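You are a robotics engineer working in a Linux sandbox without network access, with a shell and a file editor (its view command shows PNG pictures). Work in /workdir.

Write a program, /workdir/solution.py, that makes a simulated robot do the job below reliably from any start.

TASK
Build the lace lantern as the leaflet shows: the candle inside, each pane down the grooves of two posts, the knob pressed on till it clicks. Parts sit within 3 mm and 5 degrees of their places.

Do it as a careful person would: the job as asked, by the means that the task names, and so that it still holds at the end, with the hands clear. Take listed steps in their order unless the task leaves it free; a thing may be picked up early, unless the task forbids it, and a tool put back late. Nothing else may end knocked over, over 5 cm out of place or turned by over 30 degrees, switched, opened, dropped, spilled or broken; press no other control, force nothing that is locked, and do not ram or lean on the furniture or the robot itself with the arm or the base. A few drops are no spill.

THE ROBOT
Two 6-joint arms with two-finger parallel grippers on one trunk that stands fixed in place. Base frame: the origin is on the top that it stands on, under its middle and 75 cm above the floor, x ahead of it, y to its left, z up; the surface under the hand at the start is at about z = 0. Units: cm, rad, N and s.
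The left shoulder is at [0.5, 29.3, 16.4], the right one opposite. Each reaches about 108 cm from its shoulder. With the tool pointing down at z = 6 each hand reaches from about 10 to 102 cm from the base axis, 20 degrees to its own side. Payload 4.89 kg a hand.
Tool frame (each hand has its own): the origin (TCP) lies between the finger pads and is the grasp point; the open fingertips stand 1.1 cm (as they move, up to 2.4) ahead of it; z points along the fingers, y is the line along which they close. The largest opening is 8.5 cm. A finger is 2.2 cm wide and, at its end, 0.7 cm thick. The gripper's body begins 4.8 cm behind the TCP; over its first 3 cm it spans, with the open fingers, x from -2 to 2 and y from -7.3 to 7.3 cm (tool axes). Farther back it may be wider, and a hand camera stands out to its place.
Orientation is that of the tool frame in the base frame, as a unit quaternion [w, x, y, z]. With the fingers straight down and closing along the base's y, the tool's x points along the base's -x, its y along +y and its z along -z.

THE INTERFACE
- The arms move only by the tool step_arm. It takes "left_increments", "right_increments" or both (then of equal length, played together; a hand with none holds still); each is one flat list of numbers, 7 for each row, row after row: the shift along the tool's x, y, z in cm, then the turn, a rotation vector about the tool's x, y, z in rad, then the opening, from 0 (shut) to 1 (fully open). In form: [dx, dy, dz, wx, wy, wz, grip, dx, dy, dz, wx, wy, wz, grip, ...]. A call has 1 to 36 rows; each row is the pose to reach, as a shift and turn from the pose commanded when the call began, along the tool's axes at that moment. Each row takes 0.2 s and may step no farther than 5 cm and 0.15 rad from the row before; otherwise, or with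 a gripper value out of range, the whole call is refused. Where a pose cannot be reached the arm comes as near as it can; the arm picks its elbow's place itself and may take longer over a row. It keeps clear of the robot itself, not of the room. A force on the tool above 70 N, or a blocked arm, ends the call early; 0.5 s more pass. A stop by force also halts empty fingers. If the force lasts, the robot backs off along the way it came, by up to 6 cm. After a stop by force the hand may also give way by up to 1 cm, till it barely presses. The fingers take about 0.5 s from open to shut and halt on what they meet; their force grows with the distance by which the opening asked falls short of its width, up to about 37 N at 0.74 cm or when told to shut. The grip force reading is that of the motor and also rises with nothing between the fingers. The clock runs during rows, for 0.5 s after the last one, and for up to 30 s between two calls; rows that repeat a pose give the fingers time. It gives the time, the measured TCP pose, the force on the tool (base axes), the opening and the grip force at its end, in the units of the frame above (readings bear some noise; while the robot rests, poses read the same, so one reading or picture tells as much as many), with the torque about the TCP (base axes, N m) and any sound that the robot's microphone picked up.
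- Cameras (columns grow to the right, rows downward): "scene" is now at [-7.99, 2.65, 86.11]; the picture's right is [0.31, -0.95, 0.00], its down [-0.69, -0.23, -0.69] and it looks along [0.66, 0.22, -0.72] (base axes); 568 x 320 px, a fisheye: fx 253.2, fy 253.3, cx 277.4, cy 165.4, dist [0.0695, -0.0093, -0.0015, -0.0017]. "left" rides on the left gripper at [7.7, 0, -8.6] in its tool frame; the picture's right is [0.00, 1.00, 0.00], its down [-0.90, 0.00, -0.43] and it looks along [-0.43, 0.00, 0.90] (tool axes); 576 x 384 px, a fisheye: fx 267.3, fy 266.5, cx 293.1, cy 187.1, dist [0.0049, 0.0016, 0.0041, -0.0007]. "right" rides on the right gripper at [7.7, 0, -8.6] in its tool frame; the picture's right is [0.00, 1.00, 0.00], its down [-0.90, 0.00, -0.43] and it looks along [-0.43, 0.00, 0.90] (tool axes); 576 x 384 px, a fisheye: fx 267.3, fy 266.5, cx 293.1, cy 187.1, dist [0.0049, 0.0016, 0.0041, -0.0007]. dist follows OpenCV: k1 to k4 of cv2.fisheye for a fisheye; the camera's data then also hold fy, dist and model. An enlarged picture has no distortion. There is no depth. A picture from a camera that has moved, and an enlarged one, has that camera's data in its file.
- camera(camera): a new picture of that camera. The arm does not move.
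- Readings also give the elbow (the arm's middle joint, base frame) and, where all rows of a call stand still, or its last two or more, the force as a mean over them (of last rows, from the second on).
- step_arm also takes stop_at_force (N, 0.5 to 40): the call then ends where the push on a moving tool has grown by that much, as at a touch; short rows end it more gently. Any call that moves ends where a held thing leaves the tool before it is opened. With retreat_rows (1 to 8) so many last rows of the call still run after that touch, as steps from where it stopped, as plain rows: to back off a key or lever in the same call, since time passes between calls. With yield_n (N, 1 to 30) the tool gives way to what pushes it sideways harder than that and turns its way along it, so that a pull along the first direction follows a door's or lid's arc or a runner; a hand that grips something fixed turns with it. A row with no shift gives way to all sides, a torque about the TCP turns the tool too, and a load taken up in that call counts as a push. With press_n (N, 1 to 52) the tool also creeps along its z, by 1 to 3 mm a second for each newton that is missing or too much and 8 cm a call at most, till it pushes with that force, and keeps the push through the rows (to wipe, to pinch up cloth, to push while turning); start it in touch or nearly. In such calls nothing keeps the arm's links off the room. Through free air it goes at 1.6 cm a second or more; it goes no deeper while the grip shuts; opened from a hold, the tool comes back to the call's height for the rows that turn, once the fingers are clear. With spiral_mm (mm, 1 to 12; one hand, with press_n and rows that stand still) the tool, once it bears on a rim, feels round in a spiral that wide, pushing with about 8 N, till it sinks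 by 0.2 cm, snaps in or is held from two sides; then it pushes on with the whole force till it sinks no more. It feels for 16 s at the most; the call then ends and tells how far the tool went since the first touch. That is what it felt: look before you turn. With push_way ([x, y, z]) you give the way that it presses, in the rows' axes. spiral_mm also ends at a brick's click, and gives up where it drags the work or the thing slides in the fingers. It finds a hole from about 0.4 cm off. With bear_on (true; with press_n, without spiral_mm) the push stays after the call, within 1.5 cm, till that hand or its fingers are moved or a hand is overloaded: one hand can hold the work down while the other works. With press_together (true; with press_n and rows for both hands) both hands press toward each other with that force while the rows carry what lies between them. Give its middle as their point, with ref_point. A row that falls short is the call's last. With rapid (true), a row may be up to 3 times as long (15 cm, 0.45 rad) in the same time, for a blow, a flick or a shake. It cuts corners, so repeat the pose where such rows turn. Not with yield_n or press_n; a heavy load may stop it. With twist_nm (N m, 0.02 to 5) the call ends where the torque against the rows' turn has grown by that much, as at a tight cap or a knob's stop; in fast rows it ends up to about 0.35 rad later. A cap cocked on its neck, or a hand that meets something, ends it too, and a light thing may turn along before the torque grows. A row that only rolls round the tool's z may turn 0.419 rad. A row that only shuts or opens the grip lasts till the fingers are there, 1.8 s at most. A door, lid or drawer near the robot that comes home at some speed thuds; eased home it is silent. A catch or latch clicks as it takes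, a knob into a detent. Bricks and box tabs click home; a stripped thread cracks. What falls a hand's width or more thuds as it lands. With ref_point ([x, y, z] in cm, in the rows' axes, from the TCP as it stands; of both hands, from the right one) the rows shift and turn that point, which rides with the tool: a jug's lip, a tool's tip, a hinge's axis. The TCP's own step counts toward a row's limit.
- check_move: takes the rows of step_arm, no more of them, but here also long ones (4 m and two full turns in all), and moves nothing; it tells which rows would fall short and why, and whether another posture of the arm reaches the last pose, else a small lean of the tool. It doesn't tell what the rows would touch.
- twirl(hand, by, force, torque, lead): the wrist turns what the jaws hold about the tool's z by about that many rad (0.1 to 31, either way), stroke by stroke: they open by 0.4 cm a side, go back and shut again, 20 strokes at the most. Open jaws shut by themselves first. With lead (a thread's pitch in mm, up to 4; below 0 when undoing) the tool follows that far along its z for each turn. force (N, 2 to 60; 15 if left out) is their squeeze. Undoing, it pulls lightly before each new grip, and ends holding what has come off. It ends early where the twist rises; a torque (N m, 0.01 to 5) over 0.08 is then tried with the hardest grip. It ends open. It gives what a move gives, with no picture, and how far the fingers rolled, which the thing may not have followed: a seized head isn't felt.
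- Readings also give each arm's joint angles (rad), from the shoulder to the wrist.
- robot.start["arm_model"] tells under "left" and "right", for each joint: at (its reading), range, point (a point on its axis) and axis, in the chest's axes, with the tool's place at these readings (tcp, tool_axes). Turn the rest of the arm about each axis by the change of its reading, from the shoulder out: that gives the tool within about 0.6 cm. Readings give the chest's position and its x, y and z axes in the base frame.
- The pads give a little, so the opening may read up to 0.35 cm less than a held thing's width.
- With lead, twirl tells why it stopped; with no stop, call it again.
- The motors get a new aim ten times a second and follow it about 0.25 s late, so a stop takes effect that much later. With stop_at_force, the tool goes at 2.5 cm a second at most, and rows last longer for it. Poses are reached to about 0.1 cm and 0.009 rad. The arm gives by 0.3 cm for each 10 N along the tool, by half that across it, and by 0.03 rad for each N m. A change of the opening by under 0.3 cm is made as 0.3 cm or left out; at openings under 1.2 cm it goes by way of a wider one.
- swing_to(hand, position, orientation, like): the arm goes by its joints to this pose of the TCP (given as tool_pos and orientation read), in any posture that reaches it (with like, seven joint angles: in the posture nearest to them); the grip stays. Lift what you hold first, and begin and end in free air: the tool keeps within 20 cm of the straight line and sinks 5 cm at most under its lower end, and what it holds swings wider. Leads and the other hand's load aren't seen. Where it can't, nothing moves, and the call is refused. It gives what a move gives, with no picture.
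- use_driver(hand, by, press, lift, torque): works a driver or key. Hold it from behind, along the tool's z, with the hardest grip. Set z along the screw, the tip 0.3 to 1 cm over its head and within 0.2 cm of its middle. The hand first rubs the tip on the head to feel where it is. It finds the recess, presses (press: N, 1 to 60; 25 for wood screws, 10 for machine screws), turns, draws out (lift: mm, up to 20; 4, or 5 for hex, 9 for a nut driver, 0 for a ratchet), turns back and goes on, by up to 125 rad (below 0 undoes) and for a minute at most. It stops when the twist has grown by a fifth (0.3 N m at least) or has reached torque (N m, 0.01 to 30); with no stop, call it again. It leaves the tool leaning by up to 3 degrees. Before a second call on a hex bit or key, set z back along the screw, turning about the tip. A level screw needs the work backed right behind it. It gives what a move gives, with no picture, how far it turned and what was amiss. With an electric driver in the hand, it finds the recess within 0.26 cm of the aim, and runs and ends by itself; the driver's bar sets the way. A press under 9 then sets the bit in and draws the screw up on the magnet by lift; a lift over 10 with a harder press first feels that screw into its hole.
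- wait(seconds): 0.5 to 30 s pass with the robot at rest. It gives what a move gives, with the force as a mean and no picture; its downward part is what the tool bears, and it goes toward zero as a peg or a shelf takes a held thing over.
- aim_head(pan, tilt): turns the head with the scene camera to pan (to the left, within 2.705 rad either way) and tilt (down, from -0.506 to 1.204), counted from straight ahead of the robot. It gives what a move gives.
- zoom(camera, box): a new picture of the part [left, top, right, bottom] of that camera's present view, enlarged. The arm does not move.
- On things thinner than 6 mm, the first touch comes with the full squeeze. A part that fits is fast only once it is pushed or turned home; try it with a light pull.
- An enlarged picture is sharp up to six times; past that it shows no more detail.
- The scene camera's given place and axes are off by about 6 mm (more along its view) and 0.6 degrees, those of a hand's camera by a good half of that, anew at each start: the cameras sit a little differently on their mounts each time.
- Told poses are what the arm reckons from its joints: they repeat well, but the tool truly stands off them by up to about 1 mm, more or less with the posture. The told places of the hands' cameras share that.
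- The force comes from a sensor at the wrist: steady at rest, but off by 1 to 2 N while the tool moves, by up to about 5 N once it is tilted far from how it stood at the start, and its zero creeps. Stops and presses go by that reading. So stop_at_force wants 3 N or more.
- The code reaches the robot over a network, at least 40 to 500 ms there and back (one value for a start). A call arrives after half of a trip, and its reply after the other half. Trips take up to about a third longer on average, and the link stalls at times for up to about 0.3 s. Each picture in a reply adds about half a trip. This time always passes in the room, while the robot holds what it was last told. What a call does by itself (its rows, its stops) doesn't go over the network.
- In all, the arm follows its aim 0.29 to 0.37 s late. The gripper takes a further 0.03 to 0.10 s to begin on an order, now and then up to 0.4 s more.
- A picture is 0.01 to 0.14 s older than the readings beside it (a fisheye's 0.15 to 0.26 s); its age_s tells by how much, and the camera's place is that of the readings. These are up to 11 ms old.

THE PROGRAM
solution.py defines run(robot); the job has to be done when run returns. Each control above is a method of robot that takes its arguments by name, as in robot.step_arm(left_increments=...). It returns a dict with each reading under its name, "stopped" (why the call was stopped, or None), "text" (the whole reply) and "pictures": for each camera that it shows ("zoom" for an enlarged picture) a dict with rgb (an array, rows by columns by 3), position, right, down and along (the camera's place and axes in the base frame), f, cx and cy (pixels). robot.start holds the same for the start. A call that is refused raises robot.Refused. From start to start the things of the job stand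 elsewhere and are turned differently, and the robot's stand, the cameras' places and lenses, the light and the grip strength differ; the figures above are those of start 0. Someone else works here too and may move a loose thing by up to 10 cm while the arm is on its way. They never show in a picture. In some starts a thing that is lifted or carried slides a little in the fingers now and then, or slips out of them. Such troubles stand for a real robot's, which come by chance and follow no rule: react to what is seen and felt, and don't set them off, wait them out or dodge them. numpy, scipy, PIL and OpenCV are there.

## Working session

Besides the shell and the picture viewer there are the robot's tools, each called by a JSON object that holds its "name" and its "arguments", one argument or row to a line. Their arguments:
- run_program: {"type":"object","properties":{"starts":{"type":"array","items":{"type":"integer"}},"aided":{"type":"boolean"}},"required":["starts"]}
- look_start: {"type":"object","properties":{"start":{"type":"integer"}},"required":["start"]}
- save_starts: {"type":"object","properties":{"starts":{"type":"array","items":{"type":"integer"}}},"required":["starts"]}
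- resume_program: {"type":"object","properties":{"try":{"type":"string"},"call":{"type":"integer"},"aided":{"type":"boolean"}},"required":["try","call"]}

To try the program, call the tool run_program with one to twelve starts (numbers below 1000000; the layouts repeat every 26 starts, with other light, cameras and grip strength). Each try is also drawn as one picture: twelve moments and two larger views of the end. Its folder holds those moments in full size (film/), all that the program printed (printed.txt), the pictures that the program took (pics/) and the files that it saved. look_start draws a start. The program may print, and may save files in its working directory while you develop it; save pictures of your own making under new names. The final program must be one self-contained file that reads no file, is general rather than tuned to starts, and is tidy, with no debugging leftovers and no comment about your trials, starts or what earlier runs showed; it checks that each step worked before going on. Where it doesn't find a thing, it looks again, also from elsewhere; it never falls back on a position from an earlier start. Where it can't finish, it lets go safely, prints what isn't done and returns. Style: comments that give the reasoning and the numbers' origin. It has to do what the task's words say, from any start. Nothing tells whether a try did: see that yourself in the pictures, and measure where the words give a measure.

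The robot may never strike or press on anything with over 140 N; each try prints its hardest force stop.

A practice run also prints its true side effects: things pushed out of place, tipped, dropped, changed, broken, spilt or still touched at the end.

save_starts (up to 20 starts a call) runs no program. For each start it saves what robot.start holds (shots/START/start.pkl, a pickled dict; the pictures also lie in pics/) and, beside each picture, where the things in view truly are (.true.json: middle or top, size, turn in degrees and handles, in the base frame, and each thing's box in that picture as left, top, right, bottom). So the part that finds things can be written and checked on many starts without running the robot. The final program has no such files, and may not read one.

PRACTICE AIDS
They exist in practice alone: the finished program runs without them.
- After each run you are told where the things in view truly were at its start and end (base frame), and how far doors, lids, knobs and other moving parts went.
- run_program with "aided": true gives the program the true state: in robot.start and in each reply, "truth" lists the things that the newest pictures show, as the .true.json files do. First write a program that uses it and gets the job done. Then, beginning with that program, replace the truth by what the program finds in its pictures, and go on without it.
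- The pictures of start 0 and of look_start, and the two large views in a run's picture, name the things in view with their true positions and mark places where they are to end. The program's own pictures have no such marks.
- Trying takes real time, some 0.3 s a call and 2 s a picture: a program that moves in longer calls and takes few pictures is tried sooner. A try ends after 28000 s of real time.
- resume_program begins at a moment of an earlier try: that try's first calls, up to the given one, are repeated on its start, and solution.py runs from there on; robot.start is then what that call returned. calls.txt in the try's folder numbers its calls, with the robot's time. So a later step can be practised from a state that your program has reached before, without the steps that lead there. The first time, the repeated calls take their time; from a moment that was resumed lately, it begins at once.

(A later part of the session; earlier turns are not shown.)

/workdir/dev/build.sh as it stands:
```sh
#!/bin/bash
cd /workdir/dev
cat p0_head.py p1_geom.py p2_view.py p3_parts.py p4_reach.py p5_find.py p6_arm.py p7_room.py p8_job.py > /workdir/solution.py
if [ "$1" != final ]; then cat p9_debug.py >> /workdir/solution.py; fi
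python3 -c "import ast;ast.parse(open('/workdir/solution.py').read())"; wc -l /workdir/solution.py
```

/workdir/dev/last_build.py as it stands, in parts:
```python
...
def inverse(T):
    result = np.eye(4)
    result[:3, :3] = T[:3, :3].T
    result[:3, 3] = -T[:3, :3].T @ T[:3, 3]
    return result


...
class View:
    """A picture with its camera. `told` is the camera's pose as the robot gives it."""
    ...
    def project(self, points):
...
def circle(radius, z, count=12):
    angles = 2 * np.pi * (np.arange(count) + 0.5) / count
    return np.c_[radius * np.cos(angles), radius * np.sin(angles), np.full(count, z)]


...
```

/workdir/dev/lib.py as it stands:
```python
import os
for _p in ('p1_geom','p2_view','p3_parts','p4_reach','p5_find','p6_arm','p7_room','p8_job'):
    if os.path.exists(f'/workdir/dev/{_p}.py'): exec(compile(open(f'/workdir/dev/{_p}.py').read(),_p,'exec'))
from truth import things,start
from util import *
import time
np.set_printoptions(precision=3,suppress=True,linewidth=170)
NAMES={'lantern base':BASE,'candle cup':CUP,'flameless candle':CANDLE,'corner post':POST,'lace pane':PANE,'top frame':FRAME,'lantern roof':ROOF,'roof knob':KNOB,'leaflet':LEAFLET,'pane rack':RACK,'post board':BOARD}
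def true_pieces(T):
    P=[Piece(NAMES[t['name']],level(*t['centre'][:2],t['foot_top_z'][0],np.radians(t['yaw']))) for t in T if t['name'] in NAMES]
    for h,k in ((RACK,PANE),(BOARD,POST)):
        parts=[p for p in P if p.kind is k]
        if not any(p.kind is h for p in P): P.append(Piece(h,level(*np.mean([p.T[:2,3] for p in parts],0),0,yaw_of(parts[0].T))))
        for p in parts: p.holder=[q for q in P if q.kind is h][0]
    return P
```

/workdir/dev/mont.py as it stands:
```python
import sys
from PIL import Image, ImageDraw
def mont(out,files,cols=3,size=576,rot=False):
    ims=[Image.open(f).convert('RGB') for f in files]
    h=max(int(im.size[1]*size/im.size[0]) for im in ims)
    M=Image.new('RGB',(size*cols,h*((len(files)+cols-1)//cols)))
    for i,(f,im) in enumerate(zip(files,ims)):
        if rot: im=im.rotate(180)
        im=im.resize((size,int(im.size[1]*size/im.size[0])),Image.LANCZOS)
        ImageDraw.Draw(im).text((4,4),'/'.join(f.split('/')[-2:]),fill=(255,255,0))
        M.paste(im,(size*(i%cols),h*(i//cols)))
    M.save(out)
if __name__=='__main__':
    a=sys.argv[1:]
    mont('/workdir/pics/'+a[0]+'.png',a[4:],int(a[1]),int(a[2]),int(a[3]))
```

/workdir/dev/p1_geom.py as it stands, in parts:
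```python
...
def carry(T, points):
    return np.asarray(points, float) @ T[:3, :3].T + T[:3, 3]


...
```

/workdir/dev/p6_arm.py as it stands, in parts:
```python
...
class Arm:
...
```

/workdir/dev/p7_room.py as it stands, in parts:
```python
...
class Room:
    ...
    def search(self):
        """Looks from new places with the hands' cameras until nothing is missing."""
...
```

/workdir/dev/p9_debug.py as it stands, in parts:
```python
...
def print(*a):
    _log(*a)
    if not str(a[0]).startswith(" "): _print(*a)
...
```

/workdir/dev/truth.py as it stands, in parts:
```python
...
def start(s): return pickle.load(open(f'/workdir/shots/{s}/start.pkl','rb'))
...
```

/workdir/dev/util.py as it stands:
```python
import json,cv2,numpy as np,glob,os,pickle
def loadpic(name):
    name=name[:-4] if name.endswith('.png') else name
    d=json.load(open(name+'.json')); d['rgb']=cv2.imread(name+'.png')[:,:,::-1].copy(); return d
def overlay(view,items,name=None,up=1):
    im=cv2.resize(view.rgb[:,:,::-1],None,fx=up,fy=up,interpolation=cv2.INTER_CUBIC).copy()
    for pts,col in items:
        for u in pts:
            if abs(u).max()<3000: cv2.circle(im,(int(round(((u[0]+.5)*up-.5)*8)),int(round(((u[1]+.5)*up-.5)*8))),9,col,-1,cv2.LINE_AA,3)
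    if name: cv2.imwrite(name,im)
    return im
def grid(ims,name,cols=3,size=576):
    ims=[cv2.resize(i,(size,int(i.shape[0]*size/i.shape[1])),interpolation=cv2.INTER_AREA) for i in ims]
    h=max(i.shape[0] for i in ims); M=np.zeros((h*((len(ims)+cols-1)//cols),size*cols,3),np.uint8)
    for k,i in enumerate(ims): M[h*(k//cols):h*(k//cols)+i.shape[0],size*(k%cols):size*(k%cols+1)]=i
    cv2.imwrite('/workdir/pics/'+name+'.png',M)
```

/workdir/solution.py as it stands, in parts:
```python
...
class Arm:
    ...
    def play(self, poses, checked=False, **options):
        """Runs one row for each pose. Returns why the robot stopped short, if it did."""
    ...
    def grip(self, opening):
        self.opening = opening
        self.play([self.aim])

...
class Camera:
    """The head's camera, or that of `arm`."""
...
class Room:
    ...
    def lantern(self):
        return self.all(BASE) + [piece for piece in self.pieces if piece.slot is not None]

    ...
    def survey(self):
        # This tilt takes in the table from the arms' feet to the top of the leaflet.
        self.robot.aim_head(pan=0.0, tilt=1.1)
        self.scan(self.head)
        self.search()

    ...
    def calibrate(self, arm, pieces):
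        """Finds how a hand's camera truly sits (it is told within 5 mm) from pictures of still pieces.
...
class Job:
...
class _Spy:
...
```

View /workdir/pics/m1.png

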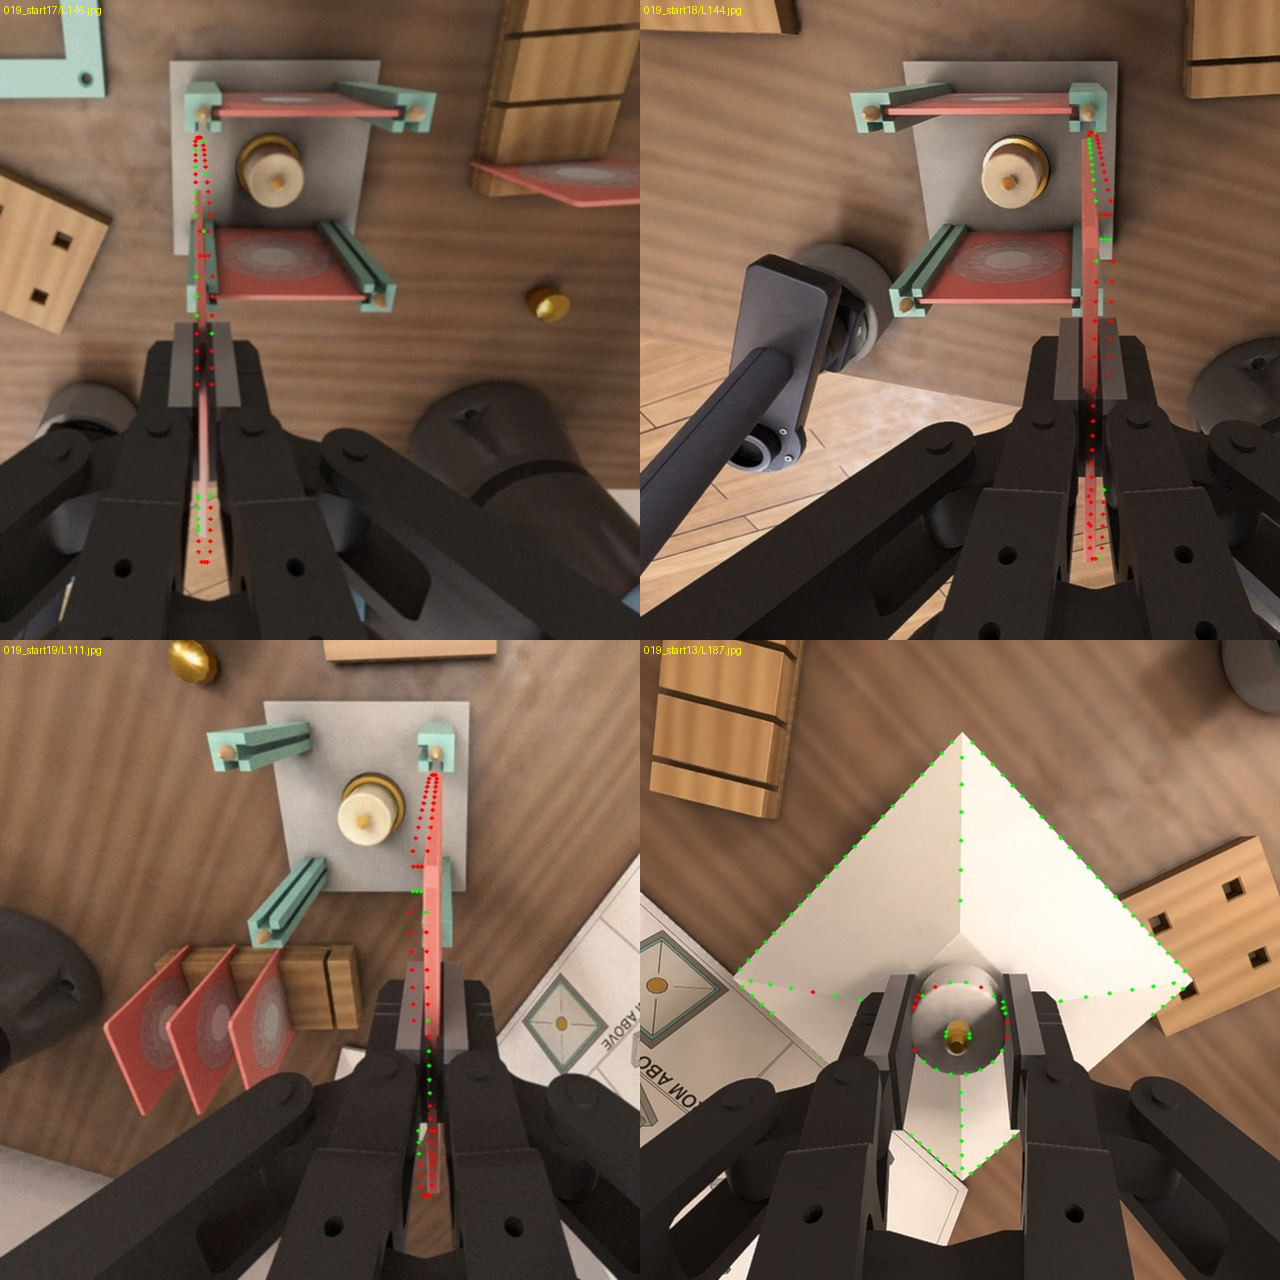

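```bash
cd /workdir; ls runs/019_start17/film runs/019_start17/pics | tail -24 | tr '\n' ' '; tail -12 runs/019_start17/calls.txt; python3 dev/mont.py m1 2 640 0 runs/019_start17/L145.jpg runs/019_start17/film/11*.png
```

```text
194_zoom.json 194_zoom.png 202_zoom.json 202_zoom.png 204_zoom.json 204_zoom.png 212_zoom.json 212_zoom.png 215_zoom.json 215_zoom.png 218_zoom.json 218_zoom.png 226_zoom.json 226_zoom.png 228_zoom.json 228_zoom.png 236_zoom.json 236_zoom.png 239_zoom.json 239_zoom.png 243_zoom.json 243_zoom.png 250_zoom.json 250_zoom.png 205 327.0 s step_arm
206 327.3 s zoom
207 328.1 s check_move
208 329.9 s step_arm
209 330.2 s zoom
210 331.7 s step_arm
211 334.3 s step_arm
212 335.6 s step_arm
213 338.2 s step_arm
214 338.5 s check_move
215 344.3 s step_arm
216 344.6 s zoom
```

View /workdir/runs/019_start17/film.png

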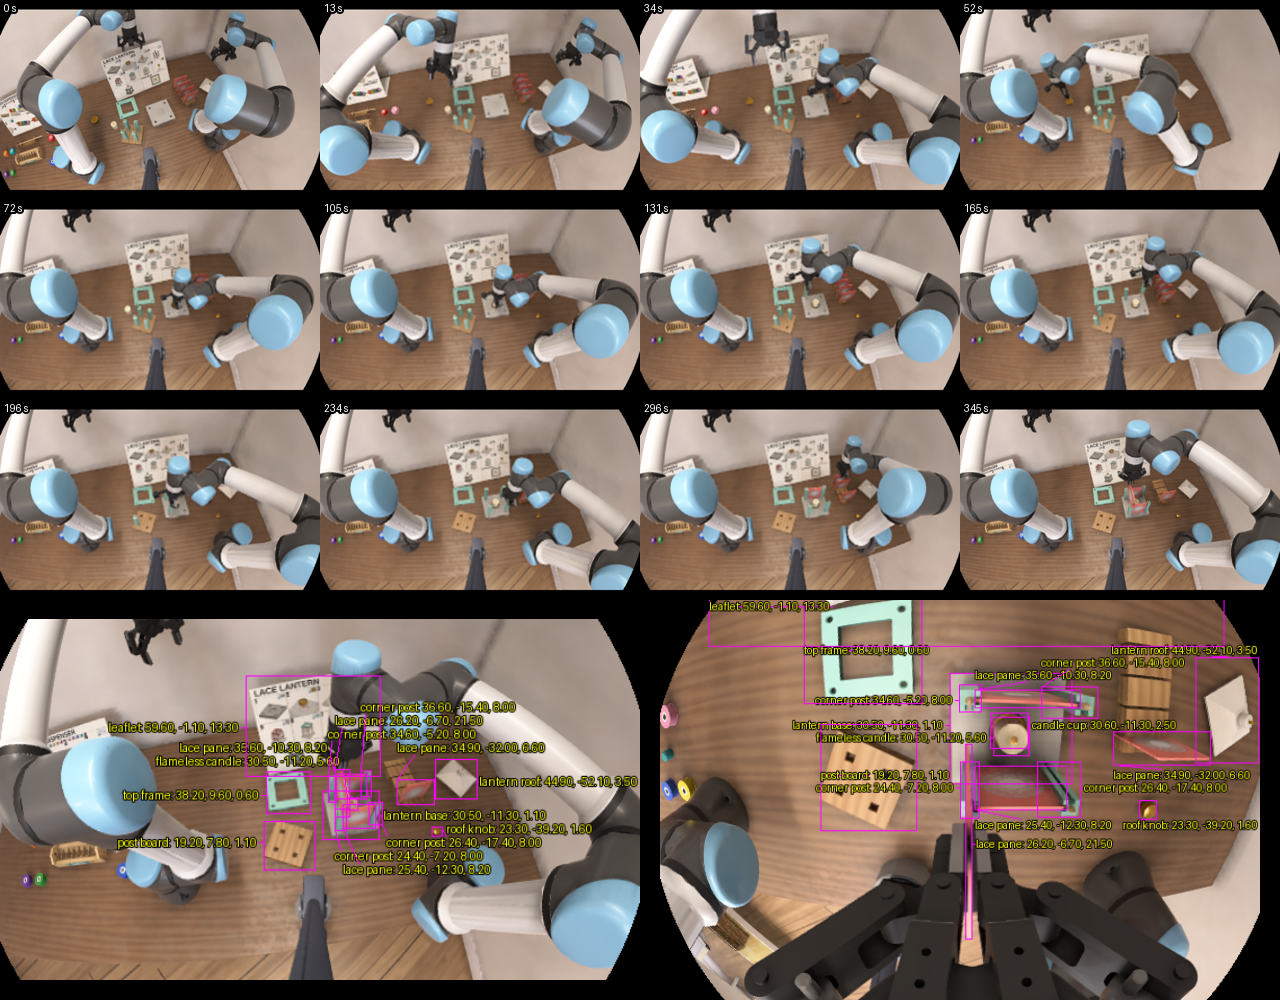

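```bash
cd /workdir/runs; cat > ../dev/slides.py <<'EOF'
import sys,glob,re
n=0
for f in sorted(sum((glob.glob(f'/workdir/runs/{a}*/log.txt') for a in sys.argv[1:]),[])):
    L=open(f).read().split('\n')
    for i,l in enumerate(L):
        if ' build_in ' in l:
            n+=1
            m=[x for x in L[i+1:i+5] if 'loc#' in x][:2]
            if len(m)==2:
                fs=[float(re.search(r'fit ([\d.]+)',x)[1]) for x in m]
                d=[float(v) for v in re.search(r' d \[(.*?)\]',m[1])[1].split()]
                if max(fs)<0.5 or fs[1]>fs[0]+0.06: print(f.split('/')[-2],l.split()[3],fs,d)
print(n,'carries')
EOF
python3 ../dev/slides.py 018 019; for s in 14 15 18; do echo "== $s"; grep -B7 -m1 "Trying again" 019_start$s/log.txt | cut -c1-150;  grep -B9 -m1 "scan right missing \['pane rack\|scan left missing \['post b" 019_start$s/log.txt | cut -c1-150 | grep -v face | tail -5; done
```

```text
018_start10 pane [0.5, 0.57] [-0.03, -0.01, -0.1]
018_start2 post [0.41, 0.65] [-0.09, -0.01, 0.3]
018_start2 post [0.48, 0.67] [-0.01, -0.0, 0.64]
018_start2 pane [0.53, 0.65] [0.33, 0.0, 0.13]
018_start3 pane [0.51, 0.63] [0.04, 0.01, 0.54]
018_start3 pane [0.6, 0.67] [-0.39, -0.0, -0.18]
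018_start3 frame [0.34, 0.72] [-0.05, -0.05, 0.59]
018_start7 knob [0.43, 0.52] [-0.1, 0.01, 0.09]
018_start9 candle [0.19, 0.53] [-0.02, -0.0, 0.82]
018_start9 pane [0.44, 0.52] [0.25, -0.0, -0.02]
018_start9 knob [0.48, 0.55] [-0.04, 0.0, 0.06]
019_start10 roof [0.53, 0.75] [0.12, 0.02, -0.03]
019_start10 knob [0.38, 0.56] [-0.01, 0.07, 0.05]
019_start11 candle [0.34, 0.44] [0.17, 0.05, -0.06]
019_start11 pane [0.43, 0.51] [-0.01, -0.05, 0.02]
019_start11 pane [0.41, 0.49] [0.15, -0.02, -0.12]
019_start11 knob [0.34, 0.62] [0.01, 0.13, -0.1]
019_start12 candle [0.41, 0.5] [-0.18, -0.02, 0.04]
019_start12 post [0.4, 0.64] [0.13, -0.01, 0.06]
019_start12 pane [0.32, 0.6] [0.23, 0.05, 0.9]
019_start12 pane [0.46, 0.61] [0.14, 0.04, 0.02]
019_start12 roof [0.53, 0.73] [0.13, 0.02, -0.03]
019_start12 knob [0.26, 0.59] [0.05, 0.01, 0.31]
019_start13 pane [0.37, 0.59] [0.21, -0.02, 0.07]
019_start14 post [0.4, 0.63] [0.03, 0.01, 0.16]
019_start14 post [0.55, 0.68] [0.09, -0.01, 0.15]
019_start14 pane [0.6, 0.7] [-0.03, 0.01, 0.47]
019_start15 candle [0.37, 0.5] [-0.53, 0.06, 0.58]
019_start16 candle [0.35, 0.53] [-0.11, 0.04, -0.08]
019_start17 post [0.4, 0.53] [0.02, -0.0, 0.08]
019_start17 post [0.35, 0.56] [0.04, -0.01, 0.26]
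019_start17 pane [0.23, 0.31] [0.22, -0.01, 0.42]
019_start18 candle [0.34, 0.5] [-0.1, -0.05, 0.13]
019_start18 post [0.09, 0.45] [-0.13, -0.04, -0.03]
019_start18 post [0.44, 0.76] [0.04, 0.03, 0.21]
019_start18 pane [0.21, 0.35] [-0.13, 0.05, -0.67]
019_start19 post [0.57, 0.66] [-0.04, 0.02, -0.02]
019_start19 pane [0.19, 0.38] [0.23, -0.04, -0.5]
019_start8 candle [0.39, 0.48] [-0.36, -0.06, 0.3]
019_start8 post [0.53, 0.75] [0.17, -0.01, 0.09]
019_start8 pane [0.54, 0.65] [0.03, 0.0, 0.37]
019_start8 pane [0.37, 0.45] [0.12, 0.04, 0.07]
175 carries
== 14
 343.9 c231 scan left missing ['pane rack']
 343.9 c233   loc#167 p78 pane rackx3 fit 0.10 col 0.18 d [1.64 1.11 0.01] [ 0.  0. 86.] -> [23.79 59.83 0.01 yaw -4.4 tilt 0.0]
 349.4 c235 scan right missing ['pane rack']
 349.4 c237   loc#168 p80 pane rackx3 fit 0.33 col 0.62 d [-1.81 -0.31  0.08] [  0.   0. 153.] -> [31.69 -26.18 0.08 yaw -96.8 tilt 0.0]
 349.4 c237   loc#169 p80 pane rackx1 fit 0.19 col 0.00 d [0.1  0.24 0.  ] [ 0.  0. 21.] -> [31.91 -26.30 0.08 yaw -95.6 tilt 0.0]
 349.4 c237   loc#170 p80 panex1 fit 0.71 col 0.89 d [ 0.04 -0.06 -0.06] [18.  0. 20.] -> [33.01 -26.55 0.56 yaw -94.7 tilt 0.2]
 349.4 c237   loc#171 p80 panex1 fit 0.45 col 0.00 d [-0.19  0.14 -0.  ] [12. -0. 12.] -> [37.09 -28.06 0.67 yaw -95.6 tilt 8.4]
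 349.4 c237 Trying again: the pane rack isn't where it was.
 324.0 c209   loc#131 p60 pane rackx3 fit 0.45 col 0.47 d [ 0.   -0.02 -0.01] [0. 0. 0.] -> [35.30 -26.73 -0.01 yaw 85.7 tilt 0.0]
 324.0 c209   loc#132 p60 pane rackx1 fit 0.52 col 0.00 d [ 0.   -0.15  0.  ] [ 0.  0. -1.] -> [35.44 -26.74 -0.01 yaw 85.7 tilt 0.0]
 324.0 c209   loc#133 p60 panex1 fit 0.78 col 0.89 d [ 0.01 -0.    0.08] [-0.  0.  0.] -> [32.92 -26.57 0.54 yaw 85.5 tilt 0.1]
 324.0 c209   loc#134 p60 panex1 fit 0.09 col 0.00 d [ 0.27 -0.11 -0.01] [-2. -0. -4.] -> [29.83 -25.68 0.62 yaw 85.2 tilt 8.1]
 324.0 c209 scan right missing ['pane rack']
== 15
 205.4 c147   loc#82 p47 post boardx2 fit 0.52 col 0.29 d [-0.07 -0.01 -0.02] [  0.   0. -16.] -> [21.41 15.25 -0.02 yaw 26.5 tilt 0.0]
 205.4 c147 scan left missing ['post board']
 205.4 c149   loc#83 p49 post boardx2 fit 0.30 col 0.40 d [1.25 0.87 0.05] [0. 0. 5.] -> [18.66 20.72 0.05 yaw 117.2 tilt 0.0]
 205.4 c150   loc#84 p50 post boardx2 fit 0.11 col 0.80 d [ 0.45 -1.3  -0.01] [   0.    0. -109.] -> [15.56 21.37 -0.01 yaw 151.9 tilt 0.0]
 205.4 c151   loc#85 p51 post boardx2 fit 0.09 col 0.80 d [-0.55 -0.32 -0.  ] [   0.    0. -136.] -> [13.34 15.62 -0.00 yaw -113.4 tilt 0.0]
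 205.4 c151 scan scene missing ['post board']
 205.4 c153   loc#86 p53 post boardx2 fit 0.49 col 0.80 d [-0.1   0.12 -0.01] [   0.    0. -213.] -> [18.97 20.35 -0.01 yaw 118.4 tilt 0.0]
 205.4 c153 Trying again: the post board isn't where it was.
 199.6 c142   loc#81 p46 postx1 fit 0.62 col 0.80 d [0.01 0.03 0.06] [ 3. -2.  6.] -> [23.30 -13.42 0.76 yaw 139.7 tilt 0.2]
 199.6 c142 STATE post
 199.6 c142 fetch post left [17.43 16.47 13.07 yaw 117.4 tilt 14.3]
 205.4 c147   loc#82 p47 post boardx2 fit 0.52 col 0.29 d [-0.07 -0.01 -0.02] [  0.   0. -16.] -> [21.41 15.25 -0.02 yaw 26.5 tilt 0.0]
 205.4 c147 scan left missing ['post board']
== 18
 194.0 c157 scan left missing ['post board']
 194.0 c159   loc#89 p53 post boardx2 fit 0.14 col 0.60 d [0.41 0.33 0.01] [  0.   0. 173.] -> [15.65 14.49 0.01 yaw -102.6 tilt 0.0]
 194.0 c160   loc#90 p54 post boardx2 fit 0.14 col 0.80 d [-0.14 -1.17  0.01] [   0.    0. -154.] -> [17.07 21.03 0.01 yaw 149.3 tilt 0.0]
 194.0 c161   loc#91 p55 post boardx2 fit 0.36 col 0.80 d [-1.49 -1.8   0.08] [   0.    0. -169.] -> [17.18 12.79 0.08 yaw -67.2 tilt 0.0]
 194.0 c161 scan scene missing ['post board']
 194.0 c163   loc#92 p57 post boardx2 fit 0.20 col 0.75 d [-0.67 -1.72 -0.01] [   0.    0. -137.] -> [18.42 21.69 -0.01 yaw 143.4 tilt 0.0]
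 194.0 c164   loc#93 p58 post boardx2 fit 0.62 col 0.54 d [ 1.63 -0.04  0.02] [  0.   0. -64.] -> [23.46 15.72 0.02 yaw 23.8 tilt 0.0]
 194.0 c164 Trying again: the post board isn't where it was.
 191.0 c154   loc#87 p50 postx1 fit 0.76 col 0.80 d [ 0.02 -0.07  0.19] [-8. -3. -3.] -> [24.70 -12.87 0.89 yaw 114.8 tilt 0.5]
 191.0 c154 STATE post
 191.0 c154 fetch post left [18.78 16.83 13.09 yaw -155.4 tilt 0.0]
 194.0 c157   loc#88 p51 post boardx2 fit 0.41 col 0.72 d [-0.09  0.09 -0.06] [ 0.  0. -5.] -> [22.68 15.33 -0.06 yaw 23.7 tilt 0.0]
 194.0 c157 scan left missing ['post board']
```

```bash
cd /workdir; python3 - <<'EOF'
import cv2,glob,numpy as np
a=cv2.imread(glob.glob('runs/019_start17/film/11*')[0]); print(a.shape)
h,w=a.shape[:2]
c=cv2.resize(a[int(h*.33):int(h*.72),int(w*.47):int(w*.66)],None,fx=6,fy=6,interpolation=cv2.INTER_CUBIC)
b=cv2.imread('runs/019_start17/pics/250_zoom.png'); print(b.shape)
b=cv2.resize(b[60:,90:330],None,fx=c.shape[0]/(b.shape[0]-60),fy=c.shape[0]/(b.shape[0]-60))
cv2.imwrite('pics/m1.png',np.hstack([c,b[:c.shape[0]]]))
EOF
```

```text
(400, 640, 3)
(576, 576, 3)
```

View /workdir/pics/m1.png

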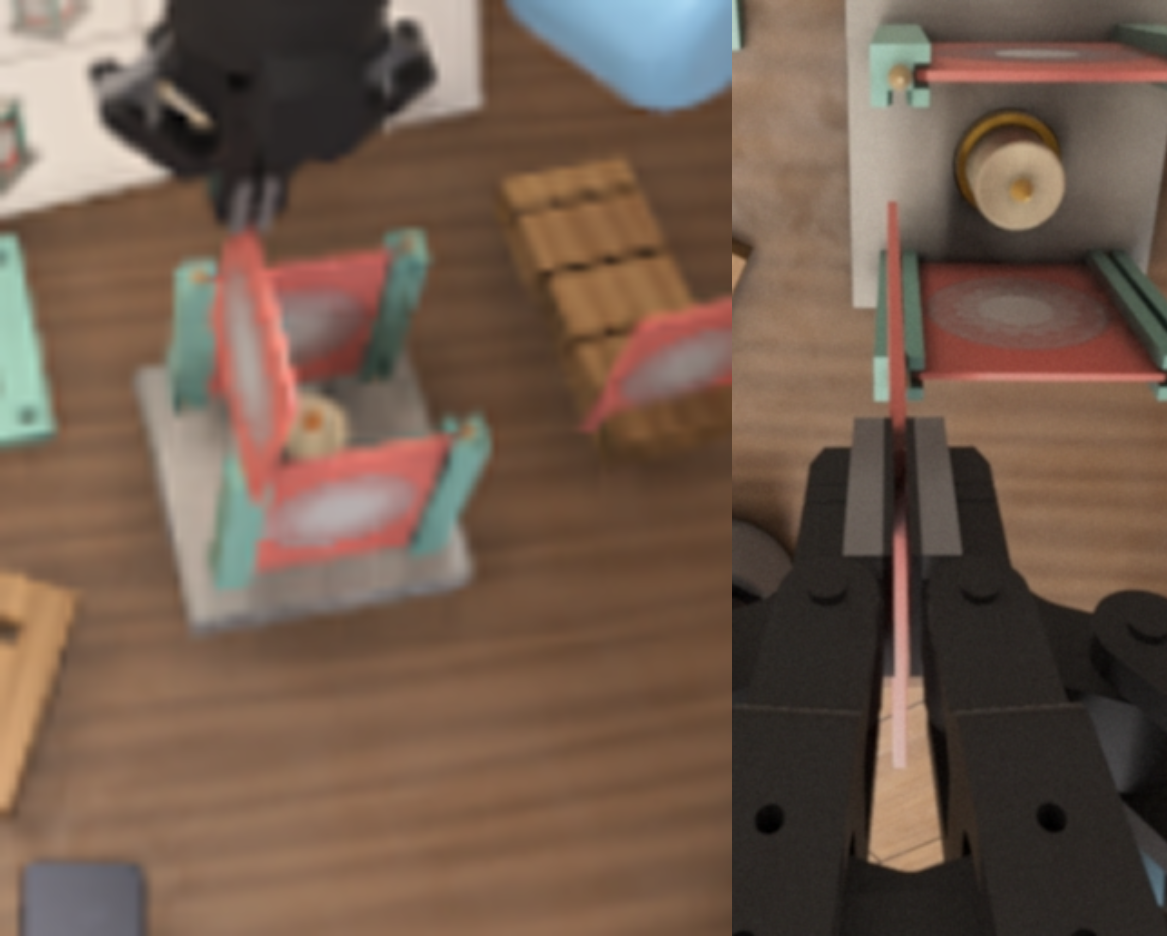

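```bash
cd /workdir; grep -m4 "pane rack" runs/019_start14/log.txt | cut -c1-150; grep -n "loc#" runs/019_start6/log.txt | tail -32 | cut -c1-140 | head -22; python3 dev/mont.py m1 3 420 0 runs/019_start15/L082.jpg runs/019_start18/L088.jpg runs/019_start14/L131.jpg runs/019_start18/L044.jpg runs/019_start6/L020.jpg runs/019_start6/L024.jpg
```

```text
   1.2 c1 scan scene missing ['leaflet', 'base', 'frame', 'pane rack', 'post board', 'roof', 'candle', 'cup', 'knob']
   1.2 c6   loc#4 p5 pane rackx5 fit 0.49 col 0.65 d [-1.35  1.84 -0.23] [ 0.  0. 56.] -> [36.00 -26.10 -0.23 yaw 85.7 tilt 0.0]
   1.2 c6   loc#5 p5 pane rackx1 fit 0.22 col -0.20 d [-0.01  0.04  0.  ] [0. 0. 0.] -> [35.96 -26.11 -0.23 yaw 85.8 tilt 0.0]
 232.8 c158   loc#94 p49 pane rackx5 fit 0.44 col 0.73 d [-0.67  0.77  0.09] [ 0.  0. -4.] -> [35.14 -26.72 0.09 yaw 85.5 tilt 0.0]
13:   1.2 c9   loc#12 p8 roofx1 fit 0.14 col 0.36 d [-0.39 -0.16 -0.  ] [ 0.  0. 63.] -> [-14.87 -53.20 -0.00 yaw 10.5 tilt 0.0]
14:   1.2 c10   loc#13 p9 roofx1 fit 0.17 col 0.36 d [-0.02 -1.98  0.01] [  0.   0. -50.] -> [-0.05 -70.92 0.01 yaw 10.9 tilt 0.0]
15:   1.2 c11   loc#14 p10 candlex1 fit 0.71 col 0.87 d [-0.14 -0.18 -0.03] [0. 0. 0.] -> [46.86 26.32 -0.03 yaw 0.0 tilt 0.0]
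16:   1.2 c12   loc#15 p11 knobx1 fit 0.54 col 0.86 d [-0.59 -0.53 -0.  ] [0. 0. 0.] -> [34.41 -46.53 -0.00 yaw 0.0 tilt 0.0]
18:   6.8 c16   loc#16 p13 roofx1 fit 0.23 col 0.50 d [ 0.11 -0.13 -0.  ] [  0.   0. 187.] -> [-6.89 -39.13 -0.00 yaw 10.7 tilt 0.0]
19:   6.8 c17   loc#17 p14 roofx1 fit 0.36 col 0.50 d [ 1.13  2.18 -0.02] [ 0.  0. 66.] -> [44.36 70.30 -0.02 yaw 10.7 tilt 0.0]
20:   6.8 c18   loc#18 p15 roofx1 fit 0.14 col 0.32 d [-1.27 -1.71 -0.  ] [  0.   0. 211.] -> [73.40 18.07 -0.00 yaw 74.0 tilt 0.0]
22:  13.1 c22   loc#19 p17 roofx1 fit 0.64 col 0.95 d [-0.31 -0.06  0.09] [ 0.  0. -4.] -> [29.84 -58.77 0.09 yaw 47.9 tilt 0.0]
23:  13.1 c23   loc#20 p18 cupx1 fit 0.64 col 0.94 d [-0.55  0.21  0.14] [0. 0. 0.] -> [8.95 4.21 0.14 yaw 0.0 tilt 0.0]
25:  23.4 c28   loc#21 p19 cupx1 fit 0.36 col 0.76 d [ 0.12 -0.9  -1.13] [-3. -0.  0.] -> [9.07 3.31 -1.13 yaw 0.0 tilt 0.2]
29:  27.3 c34   loc#22 p23 cupx1 fit 0.72 col 0.94 d [-0.42  0.44  0.13] [ 0. -0. -0.] -> [9.08 3.94 0.13 yaw 0.0 tilt 0.0]
32:  31.1 c37   loc#23 p24 cupx1 fit 0.45 col 0.69 d [ 0.03 -0.56 -1.6 ] [-1.  1.  0.] -> [9.10 3.37 -1.60 yaw -0.0 tilt 0.1]
33:  33.6 c40   loc#24 p25 cupx1 fit 0.80 col 0.29 d [0.17 0.5  0.29] [-0.  8.  0.] -> [9.27 3.87 0.29 yaw -0.0 tilt 0.4]
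34:  40.8 c43   loc#25 p26 cupx1 fit 0.81 col 0.36 d [0.04 0.12 0.29] [6. 1. 0.] -> [9.31 4.00 0.29 yaw 0.0 tilt 0.4]
35:  42.7 c46   loc#26 p27 cupx1 fit 0.82 col 0.00 d [-0.04  0.05  0.28] [ 5. -0. -0.] -> [9.28 4.05 0.28 yaw 0.0 tilt 0.3]
38:  44.8 c49   loc#27 p28 cupx1 fit 0.80 col 0.47 d [-0.03  0.07  0.32] [ 6.  0. -0.] -> [9.30 3.99 0.32 yaw 0.0 tilt 0.3]
39:  52.1 c52   loc#28 p29 cupx1 fit 0.41 col 0.28 d [-0.59  0.05 -1.38] [ 1.  2. -0.] -> [8.71 4.04 -1.38 yaw 0.0 tilt 0.2]
43:  55.6 c58   loc#29 p33 cupx1 fit 0.15 col 0.54 d [-0.91  1.99  0.  ] [ 0.  0. -0.] -> [12.59 50.49 0.00 yaw 0.0 tilt 0.0]
45:  66.3 c64   loc#30 p35 cupx1 fit 0.40 col 0.78 d [-0.38  0.3  -0.  ] [0. 0. 0.] -> [9.12 3.80 -0.00 yaw 0.0 tilt 0.0]
46:  66.3 c65   loc#31 p36 cupx1 fit 0.38 col 0.76 d [ 0.47 -0.82 -0.01] [0. 0. 0.] -> [14.47 47.68 -0.01 yaw 0.0 tilt 0.0]
50:  75.1 c73   loc#32 p40 cupx1 fit 0.67 col 0.94 d [-0.52  0.48  0.07] [0. 0. 0.] -> [9.48 4.48 0.07 yaw 0.0 tilt 0.0]
53:  81.9 c76   loc#33 p41 cupx1 fit 0.77 col 0.94 d [-0.05 -0.53  0.27] [-1. -8.  0.] -> [9.43 3.95 0.27 yaw 0.0 tilt 0.4]
```

View /workdir/pics/m1.png

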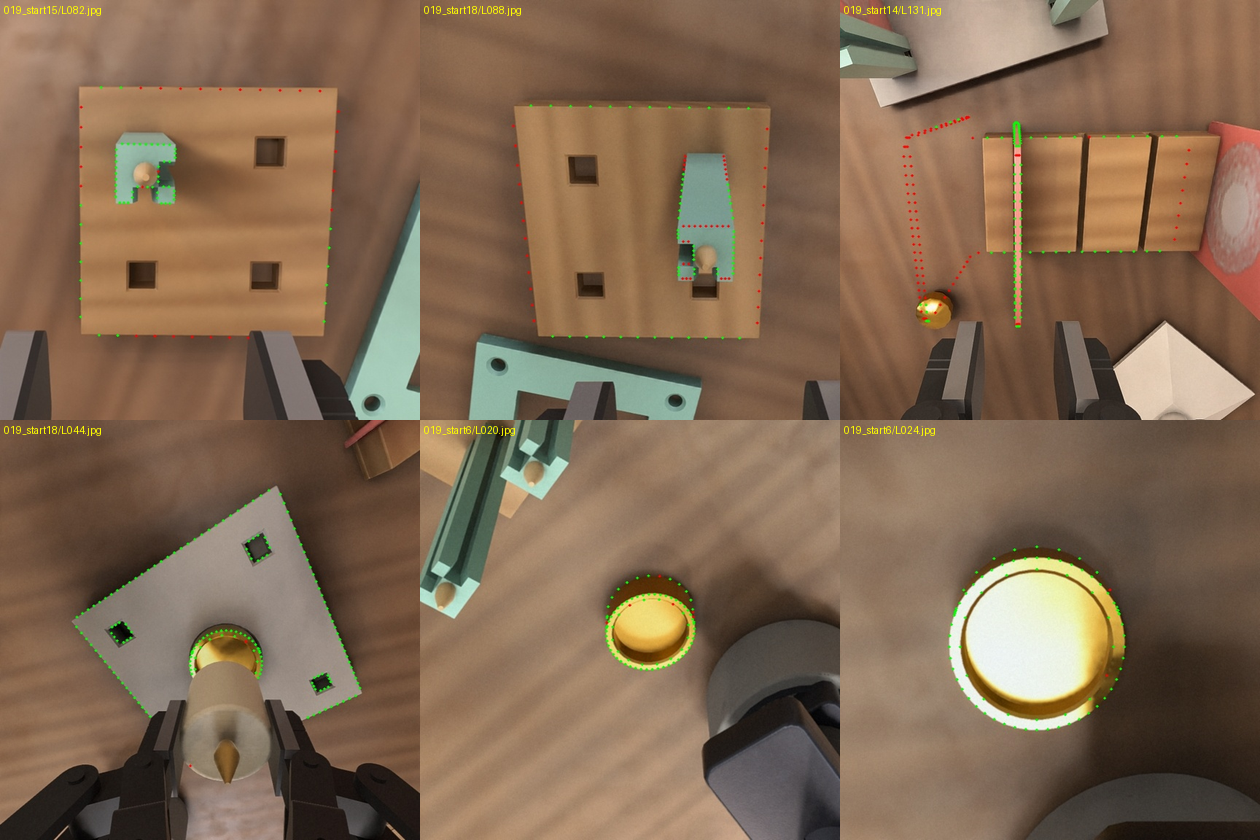

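```bash
cd /workdir/dev; cat > t_f0.py <<'EOF'
from lib import *
S=start(3); v=View(S['pictures']['right']); a=Arm(type('R',(),{'start':S})(),'right')
print(a.width, inverse(a.T)@v.told)
im=v.rgb[:,:,::-1].copy()
big=cv2.resize(im[200:384,130:460],None,fx=3.8,fy=3.8,interpolation=cv2.INTER_CUBIC)
for s in (-1,1):
    for x in (-1.1,1.1):
        for y in (4.26,4.26+0.65):
            for z in (1.1,1.1-3.75):
                u=(v.project(carry(a.T,[x,s*y,z]))+0.5-(130,200))*3.8
                cv2.circle(big,tuple(map(int,u)),3,(0,0,255),1)
cv2.imwrite('/workdir/pics/m1.png',big)
EOF
python3 t_f0.py
```

```text
8.52 [[-0.001 -0.903 -0.431  7.643]
 [ 1.     0.    -0.002  0.035]
 [ 0.001 -0.431  0.903 -8.665]
 [ 0.     0.     0.     1.   ]]
```

View /workdir/pics/m1.png

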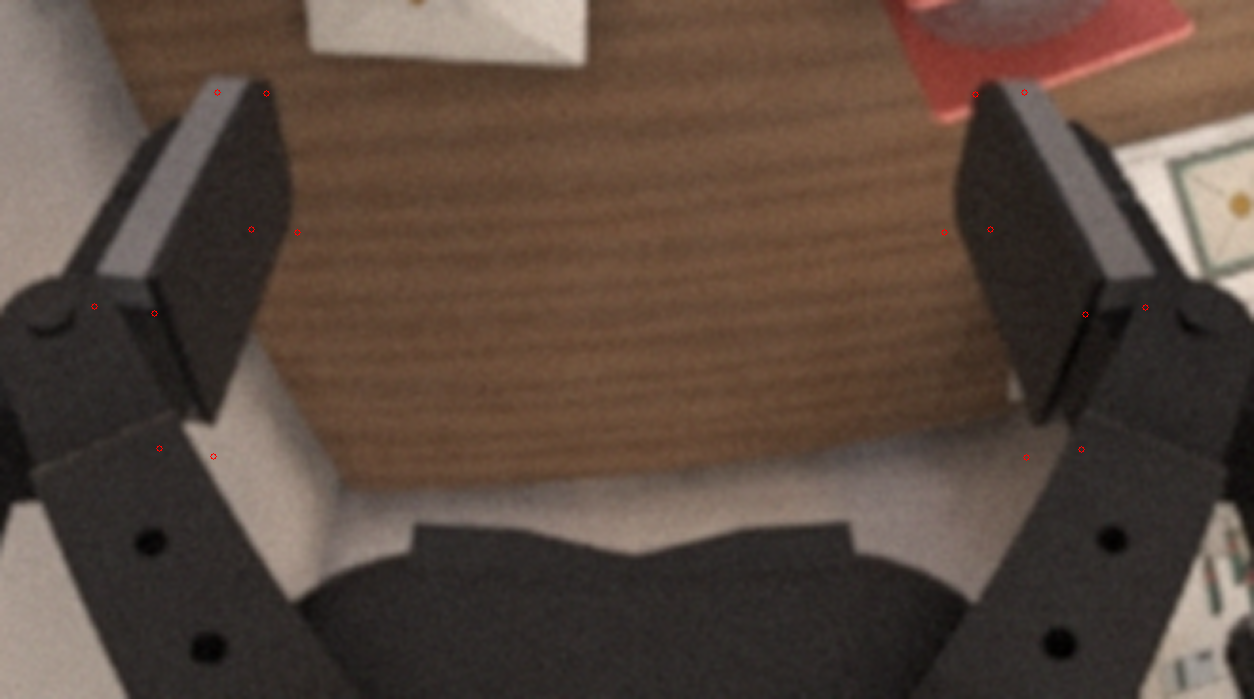

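```bash
cd /workdir/dev; cat > x_fing.py <<'EOF'

def run(robot):
    job = Job(_Spy(robot)); room = job.room; out = []
    def grab(arm, tag, box):
        p = robot.zoom(camera=arm.name, box=box)["pictures"]["zoom"]
        out.append(dict(arm=arm.name, tag=tag, T=arm.T.copy(), width=arm.width, pic=p))
    for arm in room.arms:
        grab(arm, "both", [150, 195, 440, 340]); grab(arm, "l", [145, 205, 255, 315]); grab(arm, "r", [335, 205, 445, 315])
    room.survey()
    enlarge = Camera.enlarge
    def e(self, points, margin):
        v = enlarge(self, points, margin)
        out.append(dict(arm=self.name, tag="base", T=self.arm.T.copy() if self.arm else None, pic=dict(rgb=v.rgb, right=v.told[:3,0], down=v.told[:3,1], along=v.told[:3,2], position=v.told[:3,3], f=v.focal[0], fy=v.focal[1], cx=v.centre[0], cy=v.centre[1])))
        return v
    Camera.enlarge = e
    for arm in room.arms:
        try:
            room.calibrate(arm, room.lantern()); out.append(dict(arm=arm.name, tag="mount", mount=arm.camera.mount))
        except Trouble as t: print(t)
        for w in (8.52, 6.0, 3.6, 2.2):
            arm.grip(w); arm.play([arm.aim]); grab(arm, "w", [150, 195, 440, 340])
        arm.grip(8.52)
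    _pk.dump(out, open("fing.pkl", "wb"))
EOF
./build.sh; cat x_fing.py >> ../solution.py
```

```text
1804 /workdir/solution.py
```

{"name": "run_program", "arguments": {
  "starts": [10,13,16,9]
}}

```text
start 10: the program ran to its end; ended at 49 s after 58 calls; force stops 0; side effects: none; picture: runs/020_start10/film.png
truly, at the start (base frame, cm): lantern base middle [30.5, -4.2, 1.1], turned -79.0 degrees; candle cup middle [19.0, 28.9, 0.9], turned -175.0 degrees; flameless candle middle [41.5, 34.0, 3.2], turned 111.0 degrees; corner post middle [12.2, 13.3, 8.0], turned -46.0 degrees; lace pane middle [17.1, -24.5, 6.6], turned -60.0 degrees; corner post middle [16.5, 17.5, 8.0], turned 44.0 degrees; lace pane middle [21.0, -22.3, 6.6], turned -60.0 degrees; corner post middle [16.4, 9.0, 8.0], turned -46.0 degrees; lace pane middle [24.9, -20.0, 6.6], turned -60.0 degrees; corner post middle [20.7, 13.2, 8.0], turned -136.0 degrees; lace pane middle [28.8, -17.7, 6.6], turned -60.0 degrees; top frame middle [38.2, 16.6, 0.6], turned -79.0 degrees; lantern roof middle [37.3, -42.4, 3.5], turned 120.0 degrees; roof knob middle [43.5, -22.1, 1.6], turned 140.0 degrees; leaflet middle [59.0, 4.8, 13.3], turned -84.0 degrees
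truly, at the end (base frame, cm): lantern base middle [30.5, -4.2, 1.1], turned -79.0 degrees; candle cup middle [19.0, 28.9, 0.9], turned -175.0 degrees; flameless candle middle [41.5, 34.0, 3.2], turned 111.0 degrees; corner post middle [12.2, 13.3, 8.0], turned -46.0 degrees; lace pane middle [17.1, -24.5, 6.6], turned -60.0 degrees; corner post middle [16.5, 17.5, 8.0], turned 44.0 degrees; lace pane middle [21.0, -22.3, 6.6], turned -60.0 degrees; corner post middle [16.4, 9.0, 8.0], turned -46.0 degrees; lace pane middle [24.9, -20.0, 6.6], turned -60.0 degrees; corner post middle [20.7, 13.2, 8.0], turned -136.0 degrees; lace pane middle [28.8, -17.7, 6.6], turned -60.0 degrees; top frame middle [38.2, 16.6, 0.6], turned -79.0 degrees; lantern roof middle [37.3, -42.4, 3.5], turned 120.0 degrees; roof knob middle [43.5, -22.1, 1.6], turned 140.0 degrees; post board middle [16.5, 13.2, 1.1], turned -46.0 degrees
the right arm has no clear way

start 13: the program ran to its end; ended at 84 s after 81 calls; force stops 0; side effects: none; picture: runs/020_start13/film.png
truly, at the start (base frame, cm): lantern base middle [30.5, 2.8, 1.1], turned -79.0 degrees; candle cup middle [18.3, 32.6, 0.9], turned -80.0 degrees; flameless candle middle [49.4, 42.6, 3.2], turned 179.0 degrees; corner post middle [13.6, 18.9, 8.0], turned -98.0 degrees; lace pane middle [29.8, -24.8, 6.6], turned -48.0 degrees; corner post middle [19.5, 18.1, 8.0], turned -8.0 degrees; lace pane middle [33.1, -21.8, 6.6], turned -48.0 degrees; corner post middle [12.7, 13.0, 8.0], turned -98.0 degrees; lace pane middle [36.5, -18.8, 6.6], turned -48.0 degrees; corner post middle [18.7, 12.1, 8.0], turned 172.0 degrees; lace pane middle [39.8, -15.7, 6.6], turned -48.0 degrees;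 top frame middle [38.2, 23.7, 0.6], turned -79.0 degrees; lantern roof middle [23.2, -38.4, 3.5], turned -178.0 degrees; roof knob middle [35.4, -32.1, 1.6], turned -103.0 degrees; leaflet middle [58.1, 5.2, 13.3], turned -81.0 degrees; pane rack middle [34.8, -20.3, 1.5], turned -48.0 degrees
truly, at the end (base frame, cm): lantern base middle [30.5, 2.8, 1.1], turned -79.0 degrees; candle cup middle [18.3, 32.6, 0.9], turned -80.0 degrees; flameless candle middle [49.4, 42.6, 3.2], turned 179.0 degrees; corner post middle [13.6, 18.9, 8.0], turned -98.0 degrees; lace pane middle [29.8, -24.8, 6.6], turned -48.0 degrees; corner post middle [19.5, 18.1, 8.0], turned -8.0 degrees; lace pane middle [33.1, -21.8, 6.6], turned -48.0 degrees; corner post middle [12.7, 13.0, 8.0], turned -98.0 degrees; lace pane middle [36.5, -18.8, 6.6], turned -48.0 degrees; corner post middle [18.7, 12.1, 8.0], turned 172.0 degrees; lace pane middle [39.8, -15.7, 6.6], turned -48.0 degrees; top frame middle [38.2, 23.7, 0.6], turned -79.0 degrees; lantern roof middle [23.2, -38.4, 3.5], turned -178.0 degrees; roof knob middle [35.4, -32.1, 1.6], turned -103.0 degrees; leaflet middle [58.1, 5.2, 13.3], turned -81.0 degrees; post board middle [16.1, 15.5, 1.1], turned -98.0 degrees

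start 16: the program ran to its end; ended at 85 s after 100 calls; force stops 0; side effects: none; picture: runs/020_start16/film.png
truly, at the start (base frame, cm): lantern base middle [30.5, -4.2, 1.1], turned -79.0 degrees; candle cup middle [23.7, 37.4, 0.9], turned 127.0 degrees; flameless candle middle [9.3, 6.1, 3.2], turned -159.0 degrees; corner post middle [18.7, 18.6, 8.0], turned -88.0 degrees; lace pane middle [28.9, -27.2, 6.6], turned -44.0 degrees; corner post middle [24.6, 18.8, 8.0], turned 2.0 degrees; lace pane middle [32.0, -24.0, 6.6], turned -44.0 degrees; corner post middle [18.9, 12.6, 8.0], turned -88.0 degrees; lace pane middle [35.2, -20.8, 6.6], turned -44.0 degrees; corner post middle [24.9, 12.8, 8.0], turned -178.0 degrees; lace pane middle [38.3, -17.6, 6.6], turned -44.0 degrees; top frame middle [38.2, 16.6, 0.6], turned -79.0 degrees; lantern roof middle [46.3, -33.5, 3.5], turned -128.0 degrees; roof knob middle [15.5, -11.8, 1.6], turned 140.0 degrees; leaflet middle [57.8, 6.0, 13.3], turned -88.0 degrees; post board middle [21.8, 15.7, 1.1], turned -88.0 degrees
truly, at the end (base frame, cm): lantern base middle [30.5, -4.2, 1.1], turned -79.0 degrees; candle cup middle [23.7, 37.4, 0.9], turned 127.0 degrees; flameless candle middle [9.3, 6.1, 3.2], turned -159.0 degrees; corner post middle [18.7, 18.6, 8.0], turned -88.0 degrees; lace pane middle [28.9, -27.2, 6.6], turned -44.0 degrees; corner post middle [24.6, 18.8, 8.0], turned 2.0 degrees; lace pane middle [32.0, -24.0, 6.6], turned -44.0 degrees; corner post middle [18.9, 12.6, 8.0], turned -88.0 degrees; lace pane middle [35.2, -20.8, 6.6], turned -44.0 degrees; corner post middle [24.9, 12.8, 8.0], turned -178.0 degrees; lace pane middle [38.3, -17.6, 6.6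], turned -44.0 degrees; top frame middle [38.2, 16.6, 0.6], turned -79.0 degrees; lantern roof middle [46.3, -33.5, 3.5], turned -128.0 degrees; roof knob middle [15.5, -11.8, 1.6], turned 140.0 degrees; pane rack middle [33.6, -22.4, 1.5], turned -44.0 degrees; leaflet middle [57.8, 6.0, 13.3], turned -88.0 degrees

start 9: the program ran to its end; ended at 74 s after 79 calls; force stops 0; side effects: none; picture: runs/020_start9/film.png
truly, at the start (base frame, cm): lantern base middle [30.5, -11.3, 1.1], turned -79.0 degrees; candle cup middle [25.9, 33.9, 0.9], turned -158.0 degrees; flameless candle middle [7.9, 27.5, 3.2], turned -157.0 degrees; corner post middle [15.1, 9.2, 8.0], turned -81.0 degrees; lace pane middle [24.0, -37.5, 6.6], turned -57.0 degrees; corner post middle [21.0, 10.1, 8.0], turned 9.0 degrees; lace pane middle [27.8, -35.1, 6.6], turned -57.0 degrees; corner post middle [16.0, 3.3, 8.0], turned -81.0 degrees; lace pane middle [31.5, -32.6, 6.6], turned -57.0 degrees; corner post middle [21.9, 4.2, 8.0], turned -171.0 degrees; lace pane middle [35.3, -30.2, 6.6], turned -57.0 degrees; top frame middle [39.4, 21.7, 0.6], turned 31.0 degrees; lantern roof middle [43.6, -42.5, 3.5], turned 70.0 degrees; roof knob middle [19.7, -48.0, 1.6], turned -13.0 degrees; leaflet middle [53.5, -8.8, 13.3], turned -88.0 degrees; pane rack middle [29.6, -33.9, 1.5], turned -57.0 degrees
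truly, at the end (base frame, cm): lantern base middle [30.5, -11.3, 1.1], turned -79.0 degrees; candle cup middle [25.9, 33.9, 0.9], turned -158.0 degrees; flameless candle middle [7.9, 27.5, 3.2], turned -157.0 degrees; corner post middle [15.1, 9.2, 8.0], turned -81.0 degrees; lace pane middle [24.0, -37.5, 6.6], turned -57.0 degrees; corner post middle [21.0, 10.1, 8.0], turned 9.0 degrees; lace pane middle [27.8, -35.1, 6.6], turned -57.0 degrees; corner post middle [16.0, 3.3, 8.0], turned -81.0 degrees; lace pane middle [31.5, -32.6, 6.6], turned -57.0 degrees; corner post middle [21.9, 4.2, 8.0], turned -171.0 degrees; lace pane middle [35.3, -30.2, 6.6], turned -57.0 degrees; top frame middle [39.4, 21.7, 0.6], turned 31.0 degrees; lantern roof middle [43.6, -42.5, 3.5], turned 70.0 degrees; roof knob middle [19.7, -48.0, 1.6], turned -13.0 degrees; leaflet middle [53.5, -8.8, 13.3], turned -88.0 degrees; post board middle [18.5, 6.7, 1.1], turned -81.0 degrees
```

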